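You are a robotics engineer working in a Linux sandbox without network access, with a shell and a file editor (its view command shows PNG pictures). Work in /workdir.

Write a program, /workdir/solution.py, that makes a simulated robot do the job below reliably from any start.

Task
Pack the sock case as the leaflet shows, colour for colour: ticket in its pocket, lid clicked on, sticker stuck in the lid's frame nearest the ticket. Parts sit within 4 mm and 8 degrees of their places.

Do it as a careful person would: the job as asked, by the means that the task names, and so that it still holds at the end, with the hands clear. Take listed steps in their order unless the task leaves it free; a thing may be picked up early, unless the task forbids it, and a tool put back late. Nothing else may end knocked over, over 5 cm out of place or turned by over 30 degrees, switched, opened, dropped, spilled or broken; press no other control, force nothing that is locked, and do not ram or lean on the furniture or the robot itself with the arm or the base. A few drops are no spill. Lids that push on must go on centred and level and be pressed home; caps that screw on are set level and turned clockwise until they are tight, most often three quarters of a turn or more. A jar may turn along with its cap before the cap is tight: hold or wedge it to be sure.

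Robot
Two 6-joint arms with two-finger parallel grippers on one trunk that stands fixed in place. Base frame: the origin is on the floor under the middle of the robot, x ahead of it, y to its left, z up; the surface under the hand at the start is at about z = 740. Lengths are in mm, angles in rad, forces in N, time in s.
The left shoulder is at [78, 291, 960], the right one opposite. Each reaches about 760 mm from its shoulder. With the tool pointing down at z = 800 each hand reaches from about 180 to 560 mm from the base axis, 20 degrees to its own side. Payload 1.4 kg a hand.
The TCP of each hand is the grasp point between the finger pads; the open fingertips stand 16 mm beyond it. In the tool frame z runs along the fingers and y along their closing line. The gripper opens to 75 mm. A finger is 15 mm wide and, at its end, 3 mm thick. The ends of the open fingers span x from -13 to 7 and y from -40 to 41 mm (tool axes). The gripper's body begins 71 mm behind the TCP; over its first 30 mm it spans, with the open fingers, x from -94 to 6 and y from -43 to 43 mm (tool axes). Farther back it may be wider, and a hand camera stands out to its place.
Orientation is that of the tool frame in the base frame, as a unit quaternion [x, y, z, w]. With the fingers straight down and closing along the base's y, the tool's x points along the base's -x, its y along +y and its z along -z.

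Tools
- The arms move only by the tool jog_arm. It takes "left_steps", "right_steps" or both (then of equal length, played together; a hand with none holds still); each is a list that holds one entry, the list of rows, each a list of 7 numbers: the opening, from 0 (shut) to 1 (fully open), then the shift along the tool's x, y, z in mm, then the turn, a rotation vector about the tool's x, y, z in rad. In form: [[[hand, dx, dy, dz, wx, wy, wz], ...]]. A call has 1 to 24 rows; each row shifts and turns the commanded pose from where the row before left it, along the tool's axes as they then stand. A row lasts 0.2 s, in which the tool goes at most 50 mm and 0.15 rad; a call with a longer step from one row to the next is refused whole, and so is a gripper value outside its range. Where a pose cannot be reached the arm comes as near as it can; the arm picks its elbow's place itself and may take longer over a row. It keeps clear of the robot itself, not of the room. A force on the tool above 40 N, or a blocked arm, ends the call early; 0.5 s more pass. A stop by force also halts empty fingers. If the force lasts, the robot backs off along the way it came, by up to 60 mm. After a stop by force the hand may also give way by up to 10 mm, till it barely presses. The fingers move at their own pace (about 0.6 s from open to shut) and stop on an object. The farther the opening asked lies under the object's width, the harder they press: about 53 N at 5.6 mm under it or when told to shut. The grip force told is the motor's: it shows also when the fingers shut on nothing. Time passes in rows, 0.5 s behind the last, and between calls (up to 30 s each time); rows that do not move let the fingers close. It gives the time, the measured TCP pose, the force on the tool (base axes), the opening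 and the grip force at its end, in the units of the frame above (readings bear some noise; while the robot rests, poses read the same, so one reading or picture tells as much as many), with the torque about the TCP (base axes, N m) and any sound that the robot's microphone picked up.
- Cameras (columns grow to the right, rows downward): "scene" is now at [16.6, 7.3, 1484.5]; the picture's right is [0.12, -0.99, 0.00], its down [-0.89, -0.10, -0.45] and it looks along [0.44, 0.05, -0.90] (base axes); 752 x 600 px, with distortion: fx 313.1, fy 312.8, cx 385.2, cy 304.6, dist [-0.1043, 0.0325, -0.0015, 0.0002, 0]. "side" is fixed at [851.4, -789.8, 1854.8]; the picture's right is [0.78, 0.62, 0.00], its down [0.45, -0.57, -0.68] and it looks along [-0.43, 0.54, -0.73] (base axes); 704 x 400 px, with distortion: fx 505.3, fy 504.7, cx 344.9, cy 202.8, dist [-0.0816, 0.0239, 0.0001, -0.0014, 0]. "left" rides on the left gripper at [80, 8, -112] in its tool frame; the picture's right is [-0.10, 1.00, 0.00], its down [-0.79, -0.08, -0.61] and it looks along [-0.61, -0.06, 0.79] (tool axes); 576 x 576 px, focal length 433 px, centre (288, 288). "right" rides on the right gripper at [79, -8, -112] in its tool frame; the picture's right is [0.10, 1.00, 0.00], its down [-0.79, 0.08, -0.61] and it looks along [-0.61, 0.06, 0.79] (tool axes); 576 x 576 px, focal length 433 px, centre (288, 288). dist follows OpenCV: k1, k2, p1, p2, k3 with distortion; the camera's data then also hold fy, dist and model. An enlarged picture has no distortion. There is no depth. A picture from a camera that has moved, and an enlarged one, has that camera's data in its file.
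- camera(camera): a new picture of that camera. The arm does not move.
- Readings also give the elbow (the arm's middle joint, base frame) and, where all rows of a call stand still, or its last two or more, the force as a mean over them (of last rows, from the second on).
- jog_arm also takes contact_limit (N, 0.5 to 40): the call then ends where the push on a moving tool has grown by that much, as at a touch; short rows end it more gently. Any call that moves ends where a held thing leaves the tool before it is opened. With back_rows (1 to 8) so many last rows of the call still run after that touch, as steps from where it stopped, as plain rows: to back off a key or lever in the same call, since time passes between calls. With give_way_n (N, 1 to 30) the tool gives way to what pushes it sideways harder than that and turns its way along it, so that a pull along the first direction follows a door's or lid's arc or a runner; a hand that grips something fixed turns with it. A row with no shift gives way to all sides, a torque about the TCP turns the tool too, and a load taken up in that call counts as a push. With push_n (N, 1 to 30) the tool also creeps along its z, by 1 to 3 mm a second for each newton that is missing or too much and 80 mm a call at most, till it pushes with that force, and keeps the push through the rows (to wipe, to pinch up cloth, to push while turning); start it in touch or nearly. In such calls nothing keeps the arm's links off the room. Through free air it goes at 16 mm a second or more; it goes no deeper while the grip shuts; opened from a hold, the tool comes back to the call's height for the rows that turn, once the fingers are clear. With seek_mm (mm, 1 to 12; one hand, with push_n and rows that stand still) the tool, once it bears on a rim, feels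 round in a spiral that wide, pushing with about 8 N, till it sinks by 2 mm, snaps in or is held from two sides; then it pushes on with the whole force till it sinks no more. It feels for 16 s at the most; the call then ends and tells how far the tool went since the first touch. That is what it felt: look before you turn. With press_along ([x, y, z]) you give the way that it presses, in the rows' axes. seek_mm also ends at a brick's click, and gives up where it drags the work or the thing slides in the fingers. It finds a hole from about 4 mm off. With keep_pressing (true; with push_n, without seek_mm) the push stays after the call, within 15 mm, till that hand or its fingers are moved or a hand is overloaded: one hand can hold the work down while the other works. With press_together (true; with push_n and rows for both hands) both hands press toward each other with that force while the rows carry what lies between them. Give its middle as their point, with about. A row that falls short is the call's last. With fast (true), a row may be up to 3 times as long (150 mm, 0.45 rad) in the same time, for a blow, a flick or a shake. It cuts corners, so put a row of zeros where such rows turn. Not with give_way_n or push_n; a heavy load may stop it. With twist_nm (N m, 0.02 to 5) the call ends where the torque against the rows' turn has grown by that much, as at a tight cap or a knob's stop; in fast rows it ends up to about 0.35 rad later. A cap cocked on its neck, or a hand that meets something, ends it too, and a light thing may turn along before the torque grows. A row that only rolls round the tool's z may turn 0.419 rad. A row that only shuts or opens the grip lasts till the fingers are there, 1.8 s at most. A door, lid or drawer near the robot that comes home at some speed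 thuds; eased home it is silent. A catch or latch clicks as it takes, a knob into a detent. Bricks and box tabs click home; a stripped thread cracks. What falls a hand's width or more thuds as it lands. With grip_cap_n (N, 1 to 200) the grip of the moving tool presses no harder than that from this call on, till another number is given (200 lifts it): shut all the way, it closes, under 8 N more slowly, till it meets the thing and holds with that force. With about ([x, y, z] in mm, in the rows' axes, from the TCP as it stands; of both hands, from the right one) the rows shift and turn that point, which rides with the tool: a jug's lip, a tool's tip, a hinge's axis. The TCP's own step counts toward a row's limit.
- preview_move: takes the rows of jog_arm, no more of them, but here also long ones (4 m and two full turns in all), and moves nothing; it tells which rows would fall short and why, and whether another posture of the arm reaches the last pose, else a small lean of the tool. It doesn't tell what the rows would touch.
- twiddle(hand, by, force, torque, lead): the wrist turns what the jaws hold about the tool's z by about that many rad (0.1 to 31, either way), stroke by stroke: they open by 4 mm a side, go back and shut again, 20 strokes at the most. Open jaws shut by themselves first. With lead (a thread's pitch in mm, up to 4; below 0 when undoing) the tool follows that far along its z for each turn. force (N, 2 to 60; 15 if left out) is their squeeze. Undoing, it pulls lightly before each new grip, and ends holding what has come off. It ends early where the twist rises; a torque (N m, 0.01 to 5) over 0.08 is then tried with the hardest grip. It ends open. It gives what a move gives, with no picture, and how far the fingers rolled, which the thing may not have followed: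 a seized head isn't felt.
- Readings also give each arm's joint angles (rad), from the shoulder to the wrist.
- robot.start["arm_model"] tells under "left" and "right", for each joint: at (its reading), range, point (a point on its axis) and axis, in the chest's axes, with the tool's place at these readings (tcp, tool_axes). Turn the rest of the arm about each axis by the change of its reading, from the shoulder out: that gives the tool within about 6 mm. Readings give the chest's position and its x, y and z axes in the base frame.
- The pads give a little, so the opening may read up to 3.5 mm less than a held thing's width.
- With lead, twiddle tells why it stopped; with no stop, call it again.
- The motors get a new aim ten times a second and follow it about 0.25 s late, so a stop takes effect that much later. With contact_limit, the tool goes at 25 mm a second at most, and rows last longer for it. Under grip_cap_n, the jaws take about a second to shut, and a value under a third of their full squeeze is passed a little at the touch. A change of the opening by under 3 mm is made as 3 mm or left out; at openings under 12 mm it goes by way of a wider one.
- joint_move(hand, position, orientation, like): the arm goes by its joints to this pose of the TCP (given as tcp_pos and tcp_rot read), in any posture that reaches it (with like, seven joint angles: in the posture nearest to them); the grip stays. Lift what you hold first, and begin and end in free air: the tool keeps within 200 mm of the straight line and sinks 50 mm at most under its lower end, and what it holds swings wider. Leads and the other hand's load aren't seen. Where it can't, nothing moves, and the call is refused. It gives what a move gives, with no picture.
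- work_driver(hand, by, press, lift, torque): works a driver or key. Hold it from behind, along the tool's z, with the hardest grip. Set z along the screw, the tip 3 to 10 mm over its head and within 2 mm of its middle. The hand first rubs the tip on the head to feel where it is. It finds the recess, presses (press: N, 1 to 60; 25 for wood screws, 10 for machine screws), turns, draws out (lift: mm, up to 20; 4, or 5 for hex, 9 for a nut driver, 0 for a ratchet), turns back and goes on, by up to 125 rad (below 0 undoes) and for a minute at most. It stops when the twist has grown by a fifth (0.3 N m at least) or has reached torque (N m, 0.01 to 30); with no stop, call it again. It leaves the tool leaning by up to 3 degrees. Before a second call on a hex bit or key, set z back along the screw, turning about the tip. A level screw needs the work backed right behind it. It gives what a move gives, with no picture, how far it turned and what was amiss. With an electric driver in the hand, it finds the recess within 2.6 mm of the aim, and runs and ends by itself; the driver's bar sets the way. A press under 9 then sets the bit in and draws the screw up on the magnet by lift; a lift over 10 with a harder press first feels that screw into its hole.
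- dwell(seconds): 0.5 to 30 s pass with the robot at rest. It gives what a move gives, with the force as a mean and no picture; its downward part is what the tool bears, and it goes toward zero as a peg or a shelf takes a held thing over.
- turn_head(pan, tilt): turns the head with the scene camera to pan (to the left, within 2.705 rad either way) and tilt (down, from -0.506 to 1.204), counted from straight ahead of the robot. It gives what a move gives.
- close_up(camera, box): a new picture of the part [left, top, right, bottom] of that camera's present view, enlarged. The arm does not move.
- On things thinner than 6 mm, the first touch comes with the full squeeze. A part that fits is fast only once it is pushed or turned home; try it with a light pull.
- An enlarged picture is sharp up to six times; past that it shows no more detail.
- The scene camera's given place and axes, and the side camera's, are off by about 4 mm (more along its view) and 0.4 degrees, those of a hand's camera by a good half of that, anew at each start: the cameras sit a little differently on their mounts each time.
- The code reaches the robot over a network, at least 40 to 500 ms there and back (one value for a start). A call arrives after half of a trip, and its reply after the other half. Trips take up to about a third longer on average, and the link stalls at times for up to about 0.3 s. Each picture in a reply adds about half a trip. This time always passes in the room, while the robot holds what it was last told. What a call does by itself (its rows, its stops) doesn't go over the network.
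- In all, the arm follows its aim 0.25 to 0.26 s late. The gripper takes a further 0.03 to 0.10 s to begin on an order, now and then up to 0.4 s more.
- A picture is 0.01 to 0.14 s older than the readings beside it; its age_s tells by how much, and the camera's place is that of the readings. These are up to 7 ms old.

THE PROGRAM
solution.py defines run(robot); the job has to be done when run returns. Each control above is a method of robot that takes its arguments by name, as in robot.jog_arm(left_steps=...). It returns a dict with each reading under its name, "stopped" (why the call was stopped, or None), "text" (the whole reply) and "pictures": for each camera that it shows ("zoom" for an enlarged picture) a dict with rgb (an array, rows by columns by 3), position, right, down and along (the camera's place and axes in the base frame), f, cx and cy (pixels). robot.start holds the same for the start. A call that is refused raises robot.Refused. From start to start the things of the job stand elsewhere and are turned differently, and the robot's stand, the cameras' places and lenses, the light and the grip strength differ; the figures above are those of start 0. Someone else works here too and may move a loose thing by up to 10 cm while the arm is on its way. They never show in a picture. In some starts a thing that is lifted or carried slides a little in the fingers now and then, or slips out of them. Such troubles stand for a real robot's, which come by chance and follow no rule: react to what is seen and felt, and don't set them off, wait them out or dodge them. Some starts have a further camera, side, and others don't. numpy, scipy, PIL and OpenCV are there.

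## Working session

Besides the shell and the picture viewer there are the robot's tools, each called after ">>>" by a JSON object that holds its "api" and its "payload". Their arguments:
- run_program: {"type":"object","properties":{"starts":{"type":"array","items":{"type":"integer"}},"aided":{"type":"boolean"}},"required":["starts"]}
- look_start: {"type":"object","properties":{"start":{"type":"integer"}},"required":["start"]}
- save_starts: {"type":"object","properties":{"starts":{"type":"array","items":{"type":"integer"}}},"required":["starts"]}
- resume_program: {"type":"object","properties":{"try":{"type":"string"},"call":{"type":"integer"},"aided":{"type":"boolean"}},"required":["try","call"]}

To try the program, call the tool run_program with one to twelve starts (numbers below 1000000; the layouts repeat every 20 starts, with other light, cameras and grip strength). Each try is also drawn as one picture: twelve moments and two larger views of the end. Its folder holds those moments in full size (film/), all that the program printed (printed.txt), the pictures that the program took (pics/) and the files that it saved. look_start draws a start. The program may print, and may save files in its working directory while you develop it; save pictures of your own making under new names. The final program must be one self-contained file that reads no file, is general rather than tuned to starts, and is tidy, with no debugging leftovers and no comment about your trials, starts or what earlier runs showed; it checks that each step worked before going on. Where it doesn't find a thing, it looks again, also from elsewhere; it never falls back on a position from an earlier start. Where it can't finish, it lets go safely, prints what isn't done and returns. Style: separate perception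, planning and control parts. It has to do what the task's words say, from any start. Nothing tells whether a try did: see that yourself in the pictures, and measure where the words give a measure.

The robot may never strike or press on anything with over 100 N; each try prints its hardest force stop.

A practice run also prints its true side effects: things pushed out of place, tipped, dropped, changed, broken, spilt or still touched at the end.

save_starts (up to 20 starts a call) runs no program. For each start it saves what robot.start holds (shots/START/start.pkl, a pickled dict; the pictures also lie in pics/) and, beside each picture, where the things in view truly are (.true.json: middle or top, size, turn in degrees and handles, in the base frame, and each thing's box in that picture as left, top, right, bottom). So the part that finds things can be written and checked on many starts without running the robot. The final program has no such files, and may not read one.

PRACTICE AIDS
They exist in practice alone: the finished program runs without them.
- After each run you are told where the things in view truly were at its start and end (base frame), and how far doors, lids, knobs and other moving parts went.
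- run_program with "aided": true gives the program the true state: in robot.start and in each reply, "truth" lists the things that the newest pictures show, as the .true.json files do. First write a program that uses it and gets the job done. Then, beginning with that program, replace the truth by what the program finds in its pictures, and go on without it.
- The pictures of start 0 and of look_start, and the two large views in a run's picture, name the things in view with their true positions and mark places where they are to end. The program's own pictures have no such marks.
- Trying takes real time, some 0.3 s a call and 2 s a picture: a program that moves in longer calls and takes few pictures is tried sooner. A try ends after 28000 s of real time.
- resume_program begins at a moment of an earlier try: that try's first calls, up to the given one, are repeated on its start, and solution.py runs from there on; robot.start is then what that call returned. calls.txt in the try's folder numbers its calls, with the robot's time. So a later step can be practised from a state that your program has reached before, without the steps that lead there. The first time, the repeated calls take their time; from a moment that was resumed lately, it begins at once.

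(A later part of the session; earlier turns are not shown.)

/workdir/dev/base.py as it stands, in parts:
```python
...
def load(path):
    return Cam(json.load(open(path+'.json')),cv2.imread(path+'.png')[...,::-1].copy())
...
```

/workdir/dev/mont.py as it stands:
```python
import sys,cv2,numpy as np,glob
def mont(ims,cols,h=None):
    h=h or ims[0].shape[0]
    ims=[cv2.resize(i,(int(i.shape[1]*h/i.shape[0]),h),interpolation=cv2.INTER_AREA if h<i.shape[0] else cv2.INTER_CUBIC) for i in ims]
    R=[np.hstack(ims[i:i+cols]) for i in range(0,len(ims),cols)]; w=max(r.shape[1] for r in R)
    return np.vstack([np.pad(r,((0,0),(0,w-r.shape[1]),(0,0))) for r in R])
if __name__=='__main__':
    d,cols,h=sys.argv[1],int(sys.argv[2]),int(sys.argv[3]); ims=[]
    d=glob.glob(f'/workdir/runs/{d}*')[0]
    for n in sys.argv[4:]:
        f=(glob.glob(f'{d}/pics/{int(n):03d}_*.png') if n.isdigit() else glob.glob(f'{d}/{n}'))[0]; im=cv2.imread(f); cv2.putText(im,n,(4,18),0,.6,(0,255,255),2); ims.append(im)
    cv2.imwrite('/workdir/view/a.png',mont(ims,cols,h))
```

>>> {"api": "run_program", "payload": {"starts": [1,2,4,6,9,11,13,15,16,17,18,19], "aided": true}}

```text
start 1: the program ran to its end; ended at 54 s after 26 calls; force stops 0; side effects: none; picture: runs/011_start1/film.png
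truly, at the start (base frame, mm): long divider middle [446.0, -210.0, 774.0], turned -90.0 degrees; long divider middle [421.0, -210.0, 774.0], turned -90.0 degrees; short divider middle [396.0, -210.0, 774.0], turned -90.0 degrees; short divider middle [371.0, -210.0, 774.0], turned -90.0 degrees; short divider middle [346.0, -210.0, 774.0], turned -90.0 degrees; pink ticket middle [321.0, -210.0, 786.0], turned -90.0 degrees; teal rolled face cloth middle [402.0, 335.0, 782.0], turned -88.0 degrees; white rolled face cloth middle [623.0, 337.0, 782.0], turned -26.0 degrees; white rolled face cloth middle [610.0, 510.0, 782.0], turned 4.0 degrees; teal rolled face cloth middle [371.0, 425.0, 782.0], turned -115.0 degrees; red sock roll middle [341.0, 313.0, 782.0], turned -3.0 degrees; yellow sock roll middle [575.0, 430.0, 782.0], turned -89.0 degrees; red sock roll middle [493.0, 519.0, 782.0], turned -7.0 degrees; yellow sock roll middle [505.0, 369.0, 782.0], turned 73.0 degrees; black sock roll middle [610.0, 264.0, 782.0], turned -74.0 degrees; black sock roll middle [397.0, 236.0, 782.0], turned -100.0 degrees
truly, at the end (base frame, mm): long divider middle [446.0, -210.0, 774.0], turned -90.0 degrees; long divider middle [421.0, -210.0, 774.0], turned -90.0 degrees; short divider middle [396.0, -210.0, 774.0], turned -90.0 degrees; short divider middle [371.0, -210.0, 774.0], turned -90.0 degrees; short divider middle [346.0, -210.0, 774.0], turned -90.0 degrees; pink ticket middle [321.0, -210.0, 786.0], turned -90.0 degrees; teal rolled face cloth middle [402.0, 335.0, 782.0], turned -88.0 degrees; white rolled face cloth middle [623.0, 337.0, 782.0], turned -26.0 degrees; white rolled face cloth middle [610.0, 510.0, 782.0], turned 4.0 degrees; teal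 rolled face cloth middle [371.0, 425.0, 782.0], turned -115.0 degrees; red sock roll middle [341.0, 313.0, 782.0], turned -3.0 degrees; yellow sock roll middle [575.0, 430.0, 782.0], turned -89.0 degrees; red sock roll middle [493.0, 519.0, 782.0], turned -7.0 degrees; yellow sock roll middle [505.0, 369.0, 782.0], turned 73.0 degrees; black sock roll middle [610.0, 264.0, 782.0], turned -74.0 degrees; black sock roll middle [397.0, 236.0, 782.0], turned -100.0 degrees
<class 'list'> [{'name': 'long divider', 'centre': [446.0, -210.0, 774.0], 'size': [228.0, 2.0, 42.0], 'yaw': -90.0, 'tilt': 0, 'foot_top_z': [753.0, 795.0]}, {'name': 'long divider', 'centre': [421.0, -210.0, 774.0
   LIMIT [457.35  89.   926.8 ] [ 0.81  1.3  -0.02  1.55  1.88  0.76]
   LIMIT [547.7  -17.27 921.4 ] [ 0.47  1.2   0.22  1.44  1.16 -0.96]
   LIMIT [485.62  72.26 887.7 ] [0.72 1.36 0.05 1.53 1.58 0.05]

start 2: the program ran to its end; ended at 51 s after 32 calls; force stops 0; side effects: none; picture: runs/011_start2/film.png
truly, at the start (base frame, mm): long divider middle [346.0, -410.0, 774.0], turned -90.0 degrees; long divider middle [321.0, -410.0, 774.0], turned -90.0 degrees; short divider middle [296.0, -410.0, 774.0], turned -90.0 degrees; short divider middle [271.0, -410.0, 774.0], turned -90.0 degrees; short divider middle [246.0, -410.0, 774.0], turned -90.0 degrees; pink ticket middle [221.0, -410.0, 786.0], turned -90.0 degrees; teal rolled face cloth middle [242.0, 66.0, 782.0], turned -14.0 degrees; white rolled face cloth middle [550.0, 169.0, 782.0], turned 164.0 degrees; white rolled face cloth middle [538.0, 313.0, 782.0], turned -82.0 degrees; teal rolled face cloth middle [258.0, 192.0, 782.0], turned 178.0 degrees; red sock roll middle [271.0, -3.0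, 782.0], turned 92.0 degrees; yellow sock roll middle [492.0, 238.0, 782.0], turned -78.0 degrees; red sock roll middle [443.0, 317.0, 782.0], turned -113.0 degrees; yellow sock roll middle [415.0, 228.0, 782.0], turned -121.0 degrees; black sock roll middle [510.0, 64.0, 782.0], turned -74.0 degrees; black sock roll middle [338.0, 132.0, 782.0], turned 162.0 degrees
truly, at the end (base frame, mm): long divider middle [346.0, -410.0, 774.0], turned -90.0 degrees; long divider middle [321.0, -410.0, 774.0], turned -90.0 degrees; short divider middle [296.0, -410.0, 774.0], turned -90.0 degrees; short divider middle [271.0, -410.0, 774.0], turned -90.0 degrees; short divider middle [246.0, -410.0, 774.0], turned -90.0 degrees; pink ticket middle [221.0, -410.0, 786.0], turned -90.0 degrees; teal rolled face cloth middle [242.0, 66.0, 782.0], turned -14.0 degrees; white rolled face cloth middle [550.0, 169.0, 782.0], turned 164.0 degrees; white rolled face cloth middle [538.0, 313.0, 782.0], turned -82.0 degrees; teal rolled face cloth middle [258.0, 192.0, 782.0], turned 178.0 degrees; red sock roll middle [271.0, -3.0, 782.0], turned 92.0 degrees; yellow sock roll middle [492.0, 238.0, 782.0], turned -78.0 degrees; red sock roll middle [443.0, 317.0, 782.0], turned -113.0 degrees; yellow sock roll middle [415.0, 228.0, 782.0], turned -121.0 degrees; black sock roll middle [510.0, 64.0, 782.0], turned -74.0 degrees; black sock roll middle [338.0, 132.0, 782.0], turned 162.0 degrees
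<class 'list'> [{'name': 'long divider', 'centre': [346.0, -410.0, 774.0], 'size': [228.0, 2.0, 42.0], 'yaw': -90.0, 'tilt': 0, 'foot_top_z': [753.0, 795.0]}, {'name': 'long divider', 'centre': [321.0, -410.0, 774.0

start 4: the program ran to its end; ended at 62 s after 32 calls; force stops 0; side effects: none; picture: runs/011_start4/film.png
truly, at the start (base frame, mm): long divider middle [346.0, -260.0, 774.0], turned -90.0 degrees; long divider middle [321.0, -260.0, 774.0], turned -90.0 degrees; short divider middle [296.0, -260.0, 774.0], turned -90.0 degrees; short divider middle [271.0, -260.0, 774.0], turned -90.0 degrees; short divider middle [246.0, -260.0, 774.0], turned -90.0 degrees; pink ticket middle [221.0, -260.0, 786.0], turned -90.0 degrees; teal rolled face cloth middle [341.0, 275.0, 782.0], turned -176.0 degrees; white rolled face cloth middle [463.0, 470.0, 782.0], turned 145.0 degrees; white rolled face cloth middle [535.0, 458.0, 782.0], turned -4.0 degrees; teal rolled face cloth middle [284.0, 364.0, 782.0], turned -159.0 degrees; red sock roll middle [415.0, 296.0, 782.0], turned 98.0 degrees; yellow sock roll middle [256.0, 278.0, 782.0], turned -78.0 degrees; red sock roll middle [362.0, 462.0, 782.0], turned 52.0 degrees; yellow sock roll middle [429.0, 368.0, 782.0], turned -179.0 degrees; black sock roll middle [510.0, 214.0, 782.0], turned -74.0 degrees; black sock roll middle [284.0, 163.0, 782.0], turned 60.0 degrees
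truly, at the end (base frame, mm): long divider middle [346.0, -260.0, 774.0], turned -90.0 degrees; long divider middle [321.0, -260.0, 774.0], turned -90.0 degrees; short divider middle [296.0, -260.0, 774.0], turned -90.0 degrees; short divider middle [271.0, -260.0, 774.0], turned -90.0 degrees; short divider middle [246.0, -260.0, 774.0], turned -90.0 degrees; pink ticket middle [221.0, -260.0, 786.0], turned -90.0 degrees; teal rolled face cloth middle [341.0, 275.0, 782.0], turned -176.0 degrees; white rolled face cloth middle [463.0, 470.0, 782.0], turned 145.0 degrees; white rolled face cloth middle [535.0, 458.0, 782.0], turned -4.0 degrees; teal rolled face cloth middle [284.0, 364.0, 782.0], turned -159.0 degrees; red sock roll middle [415.0, 296.0, 782.0], turned 98.0 degrees; yellow sock roll middle [256.0, 278.0, 782.0], turned -78.0 degrees; red sock roll middle [362.0, 462.0, 782.0], turned 52.0 degrees; yellow sock roll middle [429.0, 368.0, 782.0], turned -179.0 degrees; black sock roll middle [510.0, 214.0, 782.0], turned -74.0 degrees; black sock roll middle [284.0, 163.0, 782.0], turned 60.0 degrees
<class 'list'> [{'name': 'long divider', 'centre': [346.0, -260.0, 774.0], 'size': [228.0, 2.0, 42.0], 'yaw': -90.0, 'tilt': 0, 'foot_top_z': [753.0, 795.0]}, {'name': 'long divider', 'centre': [321.0, -260.0, 774.0

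start 6: the program ran to its end; ended at 51 s after 32 calls; force stops 0; side effects: none; picture: runs/011_start6/film.png
truly, at the start (base frame, mm): long divider middle [346.0, -360.0, 774.0], turned -90.0 degrees; long divider middle [321.0, -360.0, 774.0], turned -90.0 degrees; short divider middle [296.0, -360.0, 774.0], turned -90.0 degrees; short divider middle [271.0, -360.0, 774.0], turned -90.0 degrees; short divider middle [246.0, -360.0, 774.0], turned -90.0 degrees; pink ticket middle [221.0, -360.0, 786.0], turned -90.0 degrees; teal rolled face cloth middle [320.0, 196.0, 782.0], turned -90.0 degrees; white rolled face cloth middle [425.0, 269.0, 782.0], turned -106.0 degrees; white rolled face cloth middle [510.0, 360.0, 782.0], turned 4.0 degrees; teal rolled face cloth middle [241.0, 220.0, 782.0], turned 16.0 degrees; red sock roll middle [243.0, 139.0, 782.0], turned 165.0 degrees; yellow sock roll middle [319.0, 267.0, 782.0], turned 131.0 degrees; red sock roll middle [415.0, 360.0, 782.0], turned -168.0 degrees; yellow sock roll middle [243.0, 295.0, 782.0], turned -171.0 degrees; black sock roll middle [543.0, 111.0, 782.0], turned 157.0 degrees; black sock roll middle [271.0, 29.0, 782.0], turned -46.0 degrees
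truly, at the end (base frame, mm): long divider middle [346.0, -360.0, 774.0], turned -90.0 degrees; long divider middle [321.0, -360.0, 774.0], turned -90.0 degrees; short divider middle [296.0, -360.0, 774.0], turned -90.0 degrees; short divider middle [271.0, -360.0, 774.0], turned -90.0 degrees; short divider middle [246.0, -360.0, 774.0], turned -90.0 degrees; pink ticket middle [221.0, -360.0, 786.0], turned -90.0 degrees; teal rolled face cloth middle [320.0, 196.0, 782.0], turned -90.0 degrees; white rolled face cloth middle [425.0, 269.0, 782.0], turned -106.0 degrees; white rolled face cloth middle [510.0, 360.0, 782.0], turned 4.0 degrees; teal rolled face cloth middle [241.0, 220.0, 782.0], turned 16.0 degrees; red sock roll middle [243.0, 139.0, 782.0], turned 165.0 degrees; yellow sock roll middle [319.0, 267.0, 782.0], turned 131.0 degrees; red sock roll middle [415.0, 360.0, 782.0], turned -168.0 degrees; yellow sock roll middle [243.0, 295.0, 782.0], turned -171.0 degrees; black sock roll middle [543.0, 111.0, 782.0], turned 157.0 degrees; black sock roll middle [271.0, 29.0, 782.0], turned -46.0 degrees
<class 'list'> [{'name': 'long divider', 'centre': [346.0, -360.0, 774.0], 'size': [228.0, 2.0, 42.0], 'yaw': -90.0, 'tilt': 0, 'foot_top_z': [753.0, 795.0]}, {'name': 'long divider', 'centre': [321.0, -360.0, 774.0

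start 9: the program ran to its end; ended at 50 s after 32 calls; force stops 0; side effects: none; picture: runs/011_start9/film.png
truly, at the start (base frame, mm): long divider middle [346.0, -410.0, 774.0], turned -90.0 degrees; long divider middle [321.0, -410.0, 774.0], turned -90.0 degrees; short divider middle [296.0, -410.0, 774.0], turned -90.0 degrees; short divider middle [271.0, -410.0, 774.0], turned -90.0 degrees; short divider middle [246.0, -410.0, 774.0], turned -90.0 degrees; pink ticket middle [221.0, -410.0, 786.0], turned -90.0 degrees; teal rolled face cloth middle [336.0, 142.0, 782.0], turned 50.0 degrees; white rolled face cloth middle [493.0, 175.0, 782.0], turned -11.0 degrees; white rolled face cloth middle [520.0, 324.0, 782.0], turned -103.0 degrees; teal rolled face cloth middle [267.0, 228.0, 782.0], turned -52.0 degrees; red sock roll middle [358.0, 227.0, 782.0], turned 72.0 degrees; yellow sock roll middle [624.0, 239.0, 763.0], turned 97.0 degrees; red sock roll middle [415.0, 310.0, 782.0], turned -168.0 degrees; yellow sock roll middle [257.0, 146.0, 782.0], turned 2.0 degrees; black sock roll middle [556.0, 62.0, 782.0], turned 100.0 degrees; black sock roll middle [265.0, 30.0, 782.0], turned -4.0 degrees
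truly, at the end (base frame, mm): long divider middle [346.0, -410.0, 774.0], turned -90.0 degrees; long divider middle [321.0, -410.0, 774.0], turned -90.0 degrees; short divider middle [296.0, -410.0, 774.0], turned -90.0 degrees; short divider middle [271.0, -410.0, 774.0], turned -90.0 degrees; short divider middle [246.0, -410.0, 774.0], turned -90.0 degrees; pink ticket middle [221.0, -410.0, 786.0], turned -90.0 degrees; teal rolled face cloth middle [336.0, 142.0, 782.0], turned 50.0 degrees; white rolled face cloth middle [493.0, 175.0, 782.0], turned -11.0 degrees; white rolled face cloth middle [520.0, 324.0, 782.0], turned -103.0 degrees; teal rolled face cloth middle [267.0, 228.0, 782.0], turned -52.0 degrees; red sock roll middle [358.0, 227.0, 782.0], turned 72.0 degrees; yellow sock roll middle [624.0, 239.0, 763.0], turned 97.0 degrees; red sock roll middle [415.0, 310.0, 782.0], turned -168.0 degrees; yellow sock roll middle [257.0, 146.0, 782.0], turned 2.0 degrees; black sock roll middle [556.0, 62.0, 782.0], turned 100.0 degrees; black sock roll middle [265.0, 30.0, 782.0], turned -4.0 degrees
<class 'list'> [{'name': 'long divider', 'centre': [346.0, -410.0, 774.0], 'size': [228.0, 2.0, 42.0], 'yaw': -90.0, 'tilt': 0, 'foot_top_z': [753.0, 795.0]}, {'name': 'long divider', 'centre': [321.0, -410.0, 774.0

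start 11: the program ran to its end; ended at 50 s after 32 calls; force stops 0; side effects: none; picture: runs/011_start11/film.png
truly, at the start (base frame, mm): long divider middle [296.0, -210.0, 774.0], turned -90.0 degrees; long divider middle [271.0, -210.0, 774.0], turned -90.0 degrees; short divider middle [246.0, -210.0, 774.0], turned -90.0 degrees; short divider middle [221.0, -210.0, 774.0], turned -90.0 degrees; short divider middle [196.0, -210.0, 774.0], turned -90.0 degrees; teal rolled face cloth middle [193.0, 313.0, 782.0], turned 155.0 degrees; white rolled face cloth middle [253.0, 195.0, 782.0], turned -2.0 degrees; white rolled face cloth middle [469.0, 528.0, 782.0], turned 94.0 degrees; teal rolled face cloth middle [270.0, 428.0, 782.0], turned 51.0 degrees; red sock roll middle [365.0, 346.0, 782.0], turned 98.0 degrees; yellow sock roll middle [460.0, 428.0, 782.0], turned 145.0 degrees; red sock roll middle [365.0, 510.0, 782.0], turned -168.0 degrees; yellow sock roll middle [365.0, 428.0, 782.0], turned -121.0 degrees; black sock roll middle [512.0, 262.0, 782.0], turned -163.0 degrees; black sock roll middle [352.0, 262.0, 782.0], turned -33.0 degrees; blue sock roll middle [482.0, 340.0, 782.0], turned -53.0 degrees
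truly, at the end (base frame, mm): long divider middle [296.0, -210.0, 774.0], turned -90.0 degrees; long divider middle [271.0, -210.0, 774.0], turned -90.0 degrees; short divider middle [246.0, -210.0, 774.0], turned -90.0 degrees; short divider middle [221.0, -210.0, 774.0], turned -90.0 degrees; short divider middle [196.0, -210.0, 774.0], turned -90.0 degrees; teal rolled face cloth middle [193.0, 313.0, 782.0], turned 155.0 degrees; white rolled face cloth middle [253.0, 195.0, 782.0], turned -2.0 degrees; white rolled face cloth middle [469.0, 528.0, 782.0], turned 94.0 degrees; teal rolled face cloth middle [270.0, 428.0, 782.0], turned 51.0 degrees; red sock roll middle [365.0, 346.0, 782.0], turned 98.0 degrees; yellow sock roll middle [460.0, 428.0, 782.0], turned 145.0 degrees; red sock roll middle [365.0, 510.0, 782.0], turned -168.0 degrees; yellow sock roll middle [365.0, 428.0, 782.0], turned -121.0 degrees; black sock roll middle [512.0, 262.0, 782.0], turned -163.0 degrees; black sock roll middle [352.0, 262.0, 782.0], turned -33.0 degrees; blue sock roll middle [482.0, 340.0, 782.0], turned -53.0 degrees
<class 'list'> [{'name': 'long divider', 'centre': [296.0, -210.0, 774.0], 'size': [228.0, 2.0, 42.0], 'yaw': -90.0, 'tilt': 0, 'foot_top_z': [753.0, 795.0]}, {'name': 'long divider', 'centre': [271.0, -210.0, 774.0

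start 13: the program ran to its end; ended at 40 s after 26 calls; force stops 0; side effects: none; picture: runs/011_start13/film.png
truly, at the start (base frame, mm): long divider middle [446.0, -210.0, 774.0], turned -90.0 degrees; long divider middle [421.0, -210.0, 774.0], turned -90.0 degrees; short divider middle [396.0, -210.0, 774.0], turned -90.0 degrees; short divider middle [371.0, -210.0, 774.0], turned -90.0 degrees; short divider middle [346.0, -210.0, 774.0], turned -90.0 degrees; pink ticket middle [321.0, -210.0, 786.0], turned -90.0 degrees; teal rolled face cloth middle [523.0, 259.0, 782.0], turned 162.0 degrees; white rolled face cloth middle [527.0, 427.0, 782.0], turned -125.0 degrees; white rolled face cloth middle [521.0, 500.0, 782.0], turned 96.0 degrees; teal rolled face cloth middle [342.0, 436.0, 782.0], turned -94.0 degrees; red sock roll middle [433.0, 526.0, 782.0], turned -124.0 degrees; yellow sock roll middle [624.0, 430.0, 782.0], turned -42.0 degrees; red sock roll middle [340.0, 321.0, 782.0], turned 88.0 degrees; yellow sock roll middle [446.0, 283.0, 782.0], turned -81.0 degrees; black sock roll middle [610.0, 264.0, 782.0], turned -74.0 degrees; black sock roll middle [359.0, 185.0, 782.0], turned 120.0 degrees
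truly, at the end (base frame, mm): long divider middle [446.0, -210.0, 774.0], turned -90.0 degrees; long divider middle [421.0, -210.0, 774.0], turned -90.0 degrees; short divider middle [396.0, -210.0, 774.0], turned -90.0 degrees; short divider middle [371.0, -210.0, 774.0], turned -90.0 degrees; short divider middle [346.0, -210.0, 774.0], turned -90.0 degrees; pink ticket middle [321.0, -210.0, 786.0], turned -90.0 degrees; teal rolled face cloth middle [523.0, 259.0, 782.0], turned 162.0 degrees; white rolled face cloth middle [527.0, 427.0, 782.0], turned -125.0 degrees; white rolled face cloth middle [521.0, 500.0, 782.0], turned 96.0 degrees; teal rolled face cloth middle [342.0, 436.0, 782.0], turned -94.0 degrees; red sock roll middle [433.0, 526.0, 782.0], turned -124.0 degrees; yellow sock roll middle [624.0, 430.0, 782.0], turned -42.0 degrees; red sock roll middle [340.0, 321.0, 782.0], turned 88.0 degrees; yellow sock roll middle [446.0, 283.0, 782.0], turned -81.0 degrees; black sock roll middle [610.0, 264.0, 782.0], turned -74.0 degrees; black sock roll middle [359.0, 185.0, 782.0], turned 120.0 degrees
<class 'list'> [{'name': 'long divider', 'centre': [446.0, -210.0, 774.0], 'size': [228.0, 2.0, 42.0], 'yaw': -90.0, 'tilt': 0, 'foot_top_z': [753.0, 795.0]}, {'name': 'long divider', 'centre': [421.0, -210.0, 774.0
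   LIMIT [457.35  89.   926.8 ] [ 0.81  1.3  -0.02  1.55  1.88  0.76]
   LIMIT [547.7  -17.27 921.4 ] [ 0.47  1.2   0.23  1.44  1.16 -0.96]
   LIMIT [485.62  72.26 887.7 ] [0.72 1.36 0.04 1.53 1.58 0.05]

start 15: the program ran to its end; ended at 63 s after 32 calls; force stops 0; side effects: none; picture: runs/011_start15/film.png
truly, at the start (base frame, mm): long divider middle [296.0, -410.0, 774.0], turned -90.0 degrees; long divider middle [271.0, -410.0, 774.0], turned -90.0 degrees; short divider middle [246.0, -410.0, 774.0], turned -90.0 degrees; short divider middle [221.0, -410.0, 774.0], turned -90.0 degrees; short divider middle [196.0, -410.0, 774.0], turned -90.0 degrees; pink ticket middle [171.0, -410.0, 786.0], turned -90.0 degrees; teal rolled face cloth middle [296.0, 139.0, 782.0], turned -92.0 degrees; white rolled face cloth middle [369.0, 56.0, 782.0], turned -176.0 degrees; white rolled face cloth middle [460.0, 282.0, 782.0], turned 73.0 degrees; teal rolled face cloth middle [211.0, 220.0, 782.0], turned 63.0 degrees; red sock roll middle [472.0, 70.0, 782.0], turned -6.0 degrees; yellow sock roll middle [288.0, 235.0, 782.0], turned 78.0 degrees; red sock roll middle [365.0, 310.0, 782.0], turned -168.0 degrees; yellow sock roll middle [261.0, 318.0, 782.0], turned 40.0 degrees; black sock roll middle [453.0, 199.0, 782.0], turned 109.0 degrees; black sock roll middle [220.0, -19.0, 782.0], turned 102.0 degrees
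truly, at the end (base frame, mm): long divider middle [296.0, -410.0, 774.0], turned -90.0 degrees; long divider middle [271.0, -410.0, 774.0], turned -90.0 degrees; short divider middle [246.0, -410.0, 774.0], turned -90.0 degrees; short divider middle [221.0, -410.0, 774.0], turned -90.0 degrees; short divider middle [196.0, -410.0, 774.0], turned -90.0 degrees; pink ticket middle [171.0, -410.0, 786.0], turned -90.0 degrees; teal rolled face cloth middle [296.0, 139.0, 782.0], turned -92.0 degrees; white rolled face cloth middle [369.0, 56.0, 782.0], turned -176.0 degrees; white rolled face cloth middle [460.0, 282.0, 782.0], turned 73.0 degrees; teal rolled face cloth middle [211.0, 220.0, 782.0], turned 63.0 degrees; red sock roll middle [472.0, 70.0, 782.0], turned -6.0 degrees; yellow sock roll middle [288.0, 235.0, 782.0], turned 78.0 degrees; red sock roll middle [365.0, 310.0, 782.0], turned -168.0 degrees; yellow sock roll middle [261.0, 318.0, 782.0], turned 40.0 degrees; black sock roll middle [453.0, 199.0, 782.0], turned 109.0 degrees; black sock roll middle [220.0, -19.0, 782.0], turned 102.0 degrees
<class 'list'> [{'name': 'long divider', 'centre': [296.0, -410.0, 774.0], 'size': [228.0, 2.0, 42.0], 'yaw': -90.0, 'tilt': 0, 'foot_top_z': [753.0, 795.0]}, {'name': 'long divider', 'centre': [271.0, -410.0, 774.0

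start 16: the program ran to its end; ended at 57 s after 32 calls; force stops 0; side effects: none; picture: runs/011_start16/film.png
truly, at the start (base frame, mm): long divider middle [346.0, -310.0, 774.0], turned -90.0 degrees; long divider middle [321.0, -310.0, 774.0], turned -90.0 degrees; short divider middle [296.0, -310.0, 774.0], turned -90.0 degrees; short divider middle [271.0, -310.0, 774.0], turned -90.0 degrees; short divider middle [246.0, -310.0, 774.0], turned -90.0 degrees; pink ticket middle [221.0, -310.0, 786.0], turned -90.0 degrees; teal rolled face cloth middle [320.0, 246.0, 782.0], turned -90.0 degrees; white rolled face cloth middle [535.0, 233.0, 782.0], turned -142.0 degrees; white rolled face cloth middle [488.0, 418.0, 782.0], turned 180.0 degrees; teal rolled face cloth middle [403.0, 297.0, 782.0], turned -51.0 degrees; red sock roll middle [421.0, 418.0, 782.0], turned -159.0 degrees; yellow sock roll middle [287.0, 350.0, 782.0], turned 97.0 degrees; red sock roll middle [245.0, 181.0, 782.0], turned -100.0 degrees; yellow sock roll middle [618.0, 422.0, 764.0], turned -95.0 degrees; black sock roll middle [338.0, 161.0, 782.0], turned -5.0 degrees; black sock roll middle [288.0, 98.0, 782.0], turned -1.0 degrees
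truly, at the end (base frame, mm): long divider middle [346.0, -310.0, 774.0], turned -90.0 degrees; long divider middle [321.0, -310.0, 774.0], turned -90.0 degrees; short divider middle [296.0, -310.0, 774.0], turned -90.0 degrees; short divider middle [271.0, -310.0, 774.0], turned -90.0 degrees; short divider middle [246.0, -310.0, 774.0], turned -90.0 degrees; pink ticket middle [221.0, -310.0, 786.0], turned -90.0 degrees; teal rolled face cloth middle [320.0, 246.0, 782.0], turned -90.0 degrees; white rolled face cloth middle [535.0, 233.0, 782.0], turned -142.0 degrees; white rolled face cloth middle [488.0, 418.0, 782.0], turned 180.0 degrees; teal rolled face cloth middle [403.0, 297.0, 782.0], turned -51.0 degrees; red sock roll middle [421.0, 418.0, 782.0], turned -159.0 degrees; yellow sock roll middle [287.0, 350.0, 782.0], turned 97.0 degrees; red sock roll middle [245.0, 181.0, 782.0], turned -100.0 degrees; yellow sock roll middle [618.0, 422.0, 764.0], turned -95.0 degrees; black sock roll middle [338.0, 161.0, 782.0], turned -5.0 degrees; black sock roll middle [288.0, 98.0, 782.0], turned -1.0 degrees
<class 'list'> [{'name': 'long divider', 'centre': [346.0, -310.0, 774.0], 'size': [228.0, 2.0, 42.0], 'yaw': -90.0, 'tilt': 0, 'foot_top_z': [753.0, 795.0]}, {'name': 'long divider', 'centre': [321.0, -310.0, 774.0

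start 17: the program ran to its end; ended at 58 s after 32 calls; force stops 0; side effects: none; picture: runs/011_start17/film.png
truly, at the start (base frame, mm): long divider middle [296.0, -260.0, 774.0], turned -90.0 degrees; long divider middle [271.0, -260.0, 774.0], turned -90.0 degrees; short divider middle [246.0, -260.0, 774.0], turned -90.0 degrees; short divider middle [221.0, -260.0, 774.0], turned -90.0 degrees; short divider middle [196.0, -260.0, 774.0], turned -90.0 degrees; pink ticket middle [171.0, -260.0, 786.0], turned -90.0 degrees; teal rolled face cloth middle [270.0, 296.0, 782.0], turned -90.0 degrees; white rolled face cloth middle [443.0, 285.0, 782.0], turned 7.0 degrees; white rolled face cloth middle [486.0, 466.0, 782.0], turned -157.0 degrees; teal rolled face cloth middle [186.0, 358.0, 782.0], turned 5.0 degrees; red sock roll middle [354.0, 300.0, 782.0], turned 8.0 degrees; yellow sock roll middle [574.0, 357.0, 764.0], turned 91.0 degrees; red sock roll middle [191.0, 453.0, 782.0], turned -1.0 degrees; yellow sock roll middle [365.0, 378.0, 782.0], turned -121.0 degrees; black sock roll middle [514.0, 235.0, 782.0], turned -143.0 degrees; black sock roll middle [220.0, 200.0, 782.0], turned 37.0 degrees
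truly, at the end (base frame, mm): long divider middle [296.0, -260.0, 774.0], turned -90.0 degrees; long divider middle [271.0, -260.0, 774.0], turned -90.0 degrees; short divider middle [246.0, -260.0, 774.0], turned -90.0 degrees; short divider middle [221.0, -260.0, 774.0], turned -90.0 degrees; short divider middle [196.0, -260.0, 774.0], turned -90.0 degrees; pink ticket middle [171.0, -260.0, 786.0], turned -90.0 degrees; teal rolled face cloth middle [270.0, 296.0, 782.0], turned -90.0 degrees; white rolled face cloth middle [443.0, 285.0, 782.0], turned 7.0 degrees; white rolled face cloth middle [486.0, 466.0, 782.0], turned -157.0 degrees; teal rolled face cloth middle [186.0, 358.0, 782.0], turned 5.0 degrees; red sock roll middle [354.0, 300.0, 782.0], turned 8.0 degrees; yellow sock roll middle [574.0, 357.0, 764.0], turned 91.0 degrees; red sock roll middle [191.0, 453.0, 782.0], turned -1.0 degrees; yellow sock roll middle [365.0, 378.0, 782.0], turned -121.0 degrees; black sock roll middle [514.0, 235.0, 782.0], turned -143.0 degrees; black sock roll middle [220.0, 200.0, 782.0], turned 37.0 degrees
<class 'list'> [{'name': 'long divider', 'centre': [296.0, -260.0, 774.0], 'size': [228.0, 2.0, 42.0], 'yaw': -90.0, 'tilt': 0, 'foot_top_z': [753.0, 795.0]}, {'name': 'long divider', 'centre': [271.0, -260.0, 774.0

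start 18: the program ran to its end; ended at 50 s after 26 calls; force stops 0; side effects: none; picture: runs/011_start18/film.png
truly, at the start (base frame, mm): long divider middle [446.0, -210.0, 774.0], turned -90.0 degrees; long divider middle [421.0, -210.0, 774.0], turned -90.0 degrees; short divider middle [396.0, -210.0, 774.0], turned -90.0 degrees; short divider middle [371.0, -210.0, 774.0], turned -90.0 degrees; short divider middle [346.0, -210.0, 774.0], turned -90.0 degrees; pink ticket middle [321.0, -210.0, 786.0], turned -90.0 degrees; teal rolled face cloth middle [417.0, 370.0, 782.0], turned -120.0 degrees; white rolled face cloth middle [632.0, 427.0, 782.0], turned -122.0 degrees; white rolled face cloth middle [727.0, 522.0, 764.0], turned 83.0 degrees; teal rolled face cloth middle [348.0, 234.0, 782.0], turned 3.0 degrees; red sock roll middle [515.0, 346.0, 782.0], turned 98.0 degrees; yellow sock roll middle [576.0, 528.0, 782.0], turned 168.0 degrees; red sock roll middle [496.0, 463.0, 782.0], turned -69.0 degrees; yellow sock roll middle [349.0, 451.0, 782.0], turned -84.0 degrees; black sock roll middle [610.0, 264.0, 782.0], turned -74.0 degrees; black sock roll middle [430.0, 262.0, 782.0], turned -23.0 degrees
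truly, at the end (base frame, mm): long divider middle [446.0, -210.0, 774.0], turned -90.0 degrees; long divider middle [421.0, -210.0, 774.0], turned -90.0 degrees; short divider middle [396.0, -210.0, 774.0], turned -90.0 degrees; short divider middle [371.0, -210.0, 774.0], turned -90.0 degrees; short divider middle [346.0, -210.0, 774.0], turned -90.0 degrees; pink ticket middle [321.0, -210.0, 786.0], turned -90.0 degrees; teal rolled face cloth middle [417.0, 370.0, 782.0], turned -120.0 degrees; white rolled face cloth middle [632.0, 427.0, 782.0], turned -122.0 degrees; white rolled face cloth middle [727.0, 522.0, 764.0], turned 83.0 degrees; teal rolled face cloth middle [348.0, 234.0, 782.0], turned 3.0 degrees; red sock roll middle [515.0, 346.0, 782.0], turned 98.0 degrees; yellow sock roll middle [576.0, 528.0, 782.0], turned 168.0 degrees; red sock roll middle [496.0, 463.0, 782.0], turned -69.0 degrees; yellow sock roll middle [349.0, 451.0, 782.0], turned -84.0 degrees; black sock roll middle [610.0, 264.0, 782.0], turned -74.0 degrees; black sock roll middle [430.0, 262.0, 782.0], turned -23.0 degrees
<class 'list'> [{'name': 'long divider', 'centre': [446.0, -210.0, 774.0], 'size': [228.0, 2.0, 42.0], 'yaw': -90.0, 'tilt': 0, 'foot_top_z': [753.0, 795.0]}, {'name': 'long divider', 'centre': [421.0, -210.0, 774.0
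   LIMIT [457.35  89.   926.8 ] [ 0.81  1.3  -0.02  1.55  1.88  0.76]
   LIMIT [547.7  -17.27 921.4 ] [ 0.47  1.17  0.29  1.41  1.16 -0.96]
   LIMIT [485.62  72.26 887.7 ] [0.72 1.35 0.05 1.52 1.58 0.05]

start 19: the program ran to its end; ended at 51 s after 32 calls; force stops 0; side effects: none; picture: runs/011_start19/film.png
truly, at the start (base frame, mm): long divider middle [346.0, -310.0, 774.0], turned -90.0 degrees; long divider middle [321.0, -310.0, 774.0], turned -90.0 degrees; short divider middle [296.0, -310.0, 774.0], turned -90.0 degrees; short divider middle [271.0, -310.0, 774.0], turned -90.0 degrees; short divider middle [246.0, -310.0, 774.0], turned -90.0 degrees; pink ticket middle [221.0, -310.0, 786.0], turned -90.0 degrees; teal rolled face cloth middle [320.0, 246.0, 782.0], turned -90.0 degrees; white rolled face cloth middle [618.0, 251.0, 763.0], turned -90.0 degrees; white rolled face cloth middle [344.0, 428.0, 782.0], turned -168.0 degrees; teal rolled face cloth middle [250.0, 282.0, 782.0], turned -119.0 degrees; red sock roll middle [415.0, 246.0, 782.0], turned 98.0 degrees; yellow sock roll middle [359.0, 169.0, 782.0], turned -59.0 degrees; red sock roll middle [433.0, 407.0, 782.0], turned -4.0 degrees; yellow sock roll middle [399.0, 315.0, 782.0], turned 177.0 degrees; black sock roll middle [458.0, 163.0, 782.0], turned -164.0 degrees; black sock roll middle [273.0, 178.0, 782.0], turned 152.0 degrees
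truly, at the end (base frame, mm): long divider middle [346.0, -310.0, 774.0], turned -90.0 degrees; long divider middle [321.0, -310.0, 774.0], turned -90.0 degrees; short divider middle [296.0, -310.0, 774.0], turned -90.0 degrees; short divider middle [271.0, -310.0, 774.0], turned -90.0 degrees; short divider middle [246.0, -310.0, 774.0], turned -90.0 degrees; pink ticket middle [221.0, -310.0, 786.0], turned -90.0 degrees; teal rolled face cloth middle [320.0, 246.0, 782.0], turned -90.0 degrees; white rolled face cloth middle [618.0, 251.0, 763.0], turned -90.0 degrees; white rolled face cloth middle [344.0, 428.0, 782.0], turned -168.0 degrees; teal rolled face cloth middle [250.0, 282.0, 782.0], turned -119.0 degrees; red sock roll middle [415.0, 246.0, 782.0], turned 98.0 degrees; yellow sock roll middle [359.0, 169.0, 782.0], turned -59.0 degrees; red sock roll middle [433.0, 407.0, 782.0], turned -4.0 degrees; yellow sock roll middle [399.0, 315.0, 782.0], turned 177.0 degrees; black sock roll middle [458.0, 163.0, 782.0], turned -164.0 degrees; black sock roll middle [273.0, 178.0, 782.0], turned 152.0 degrees
<class 'list'> [{'name': 'long divider', 'centre': [346.0, -310.0, 774.0], 'size': [228.0, 2.0, 42.0], 'yaw': -90.0, 'tilt': 0, 'foot_top_z': [753.0, 795.0]}, {'name': 'long divider', 'centre': [321.0, -310.0, 774.0
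```

```bash
cd /workdir/dev; cat > data.py <<'E'
import pickle,glob,cv2,numpy as np
from mont import mont
STARTS=[1,2,4,6,9,11,13,15,16,17,18,19]
def get(s): return pickle.load(open(f'/workdir/runs/011_start{s}/log.pkl','rb'))
def show(ims,cols,h,names=None):
    out=[]
    for i,im in enumerate(ims):
        im=np.ascontiguousarray(im[...,::-1]) if im.ndim==3 else cv2.cvtColor(im,cv2.COLOR_GRAY2BGR)
        if names: cv2.putText(im,str(names[i]),(4,int(22*im.shape[0]/h)),0,.6*im.shape[0]/h,(0,255,255),2)
        out.append(im)
    cv2.imwrite('/workdir/view/a.png',mont(out,cols,h))
E
python3 -c "
from data import *
show([get(s)[2]['wide']['rgb'][60:520] for s in STARTS],3,330,STARTS)
import shutil; shutil.copy('/workdir/view/a.png','/workdir/view/b.png')
show([get(s)[2]['leaflet']['rgb'] for s in STARTS],3,420,STARTS)
"
```

```text
(no output)
```

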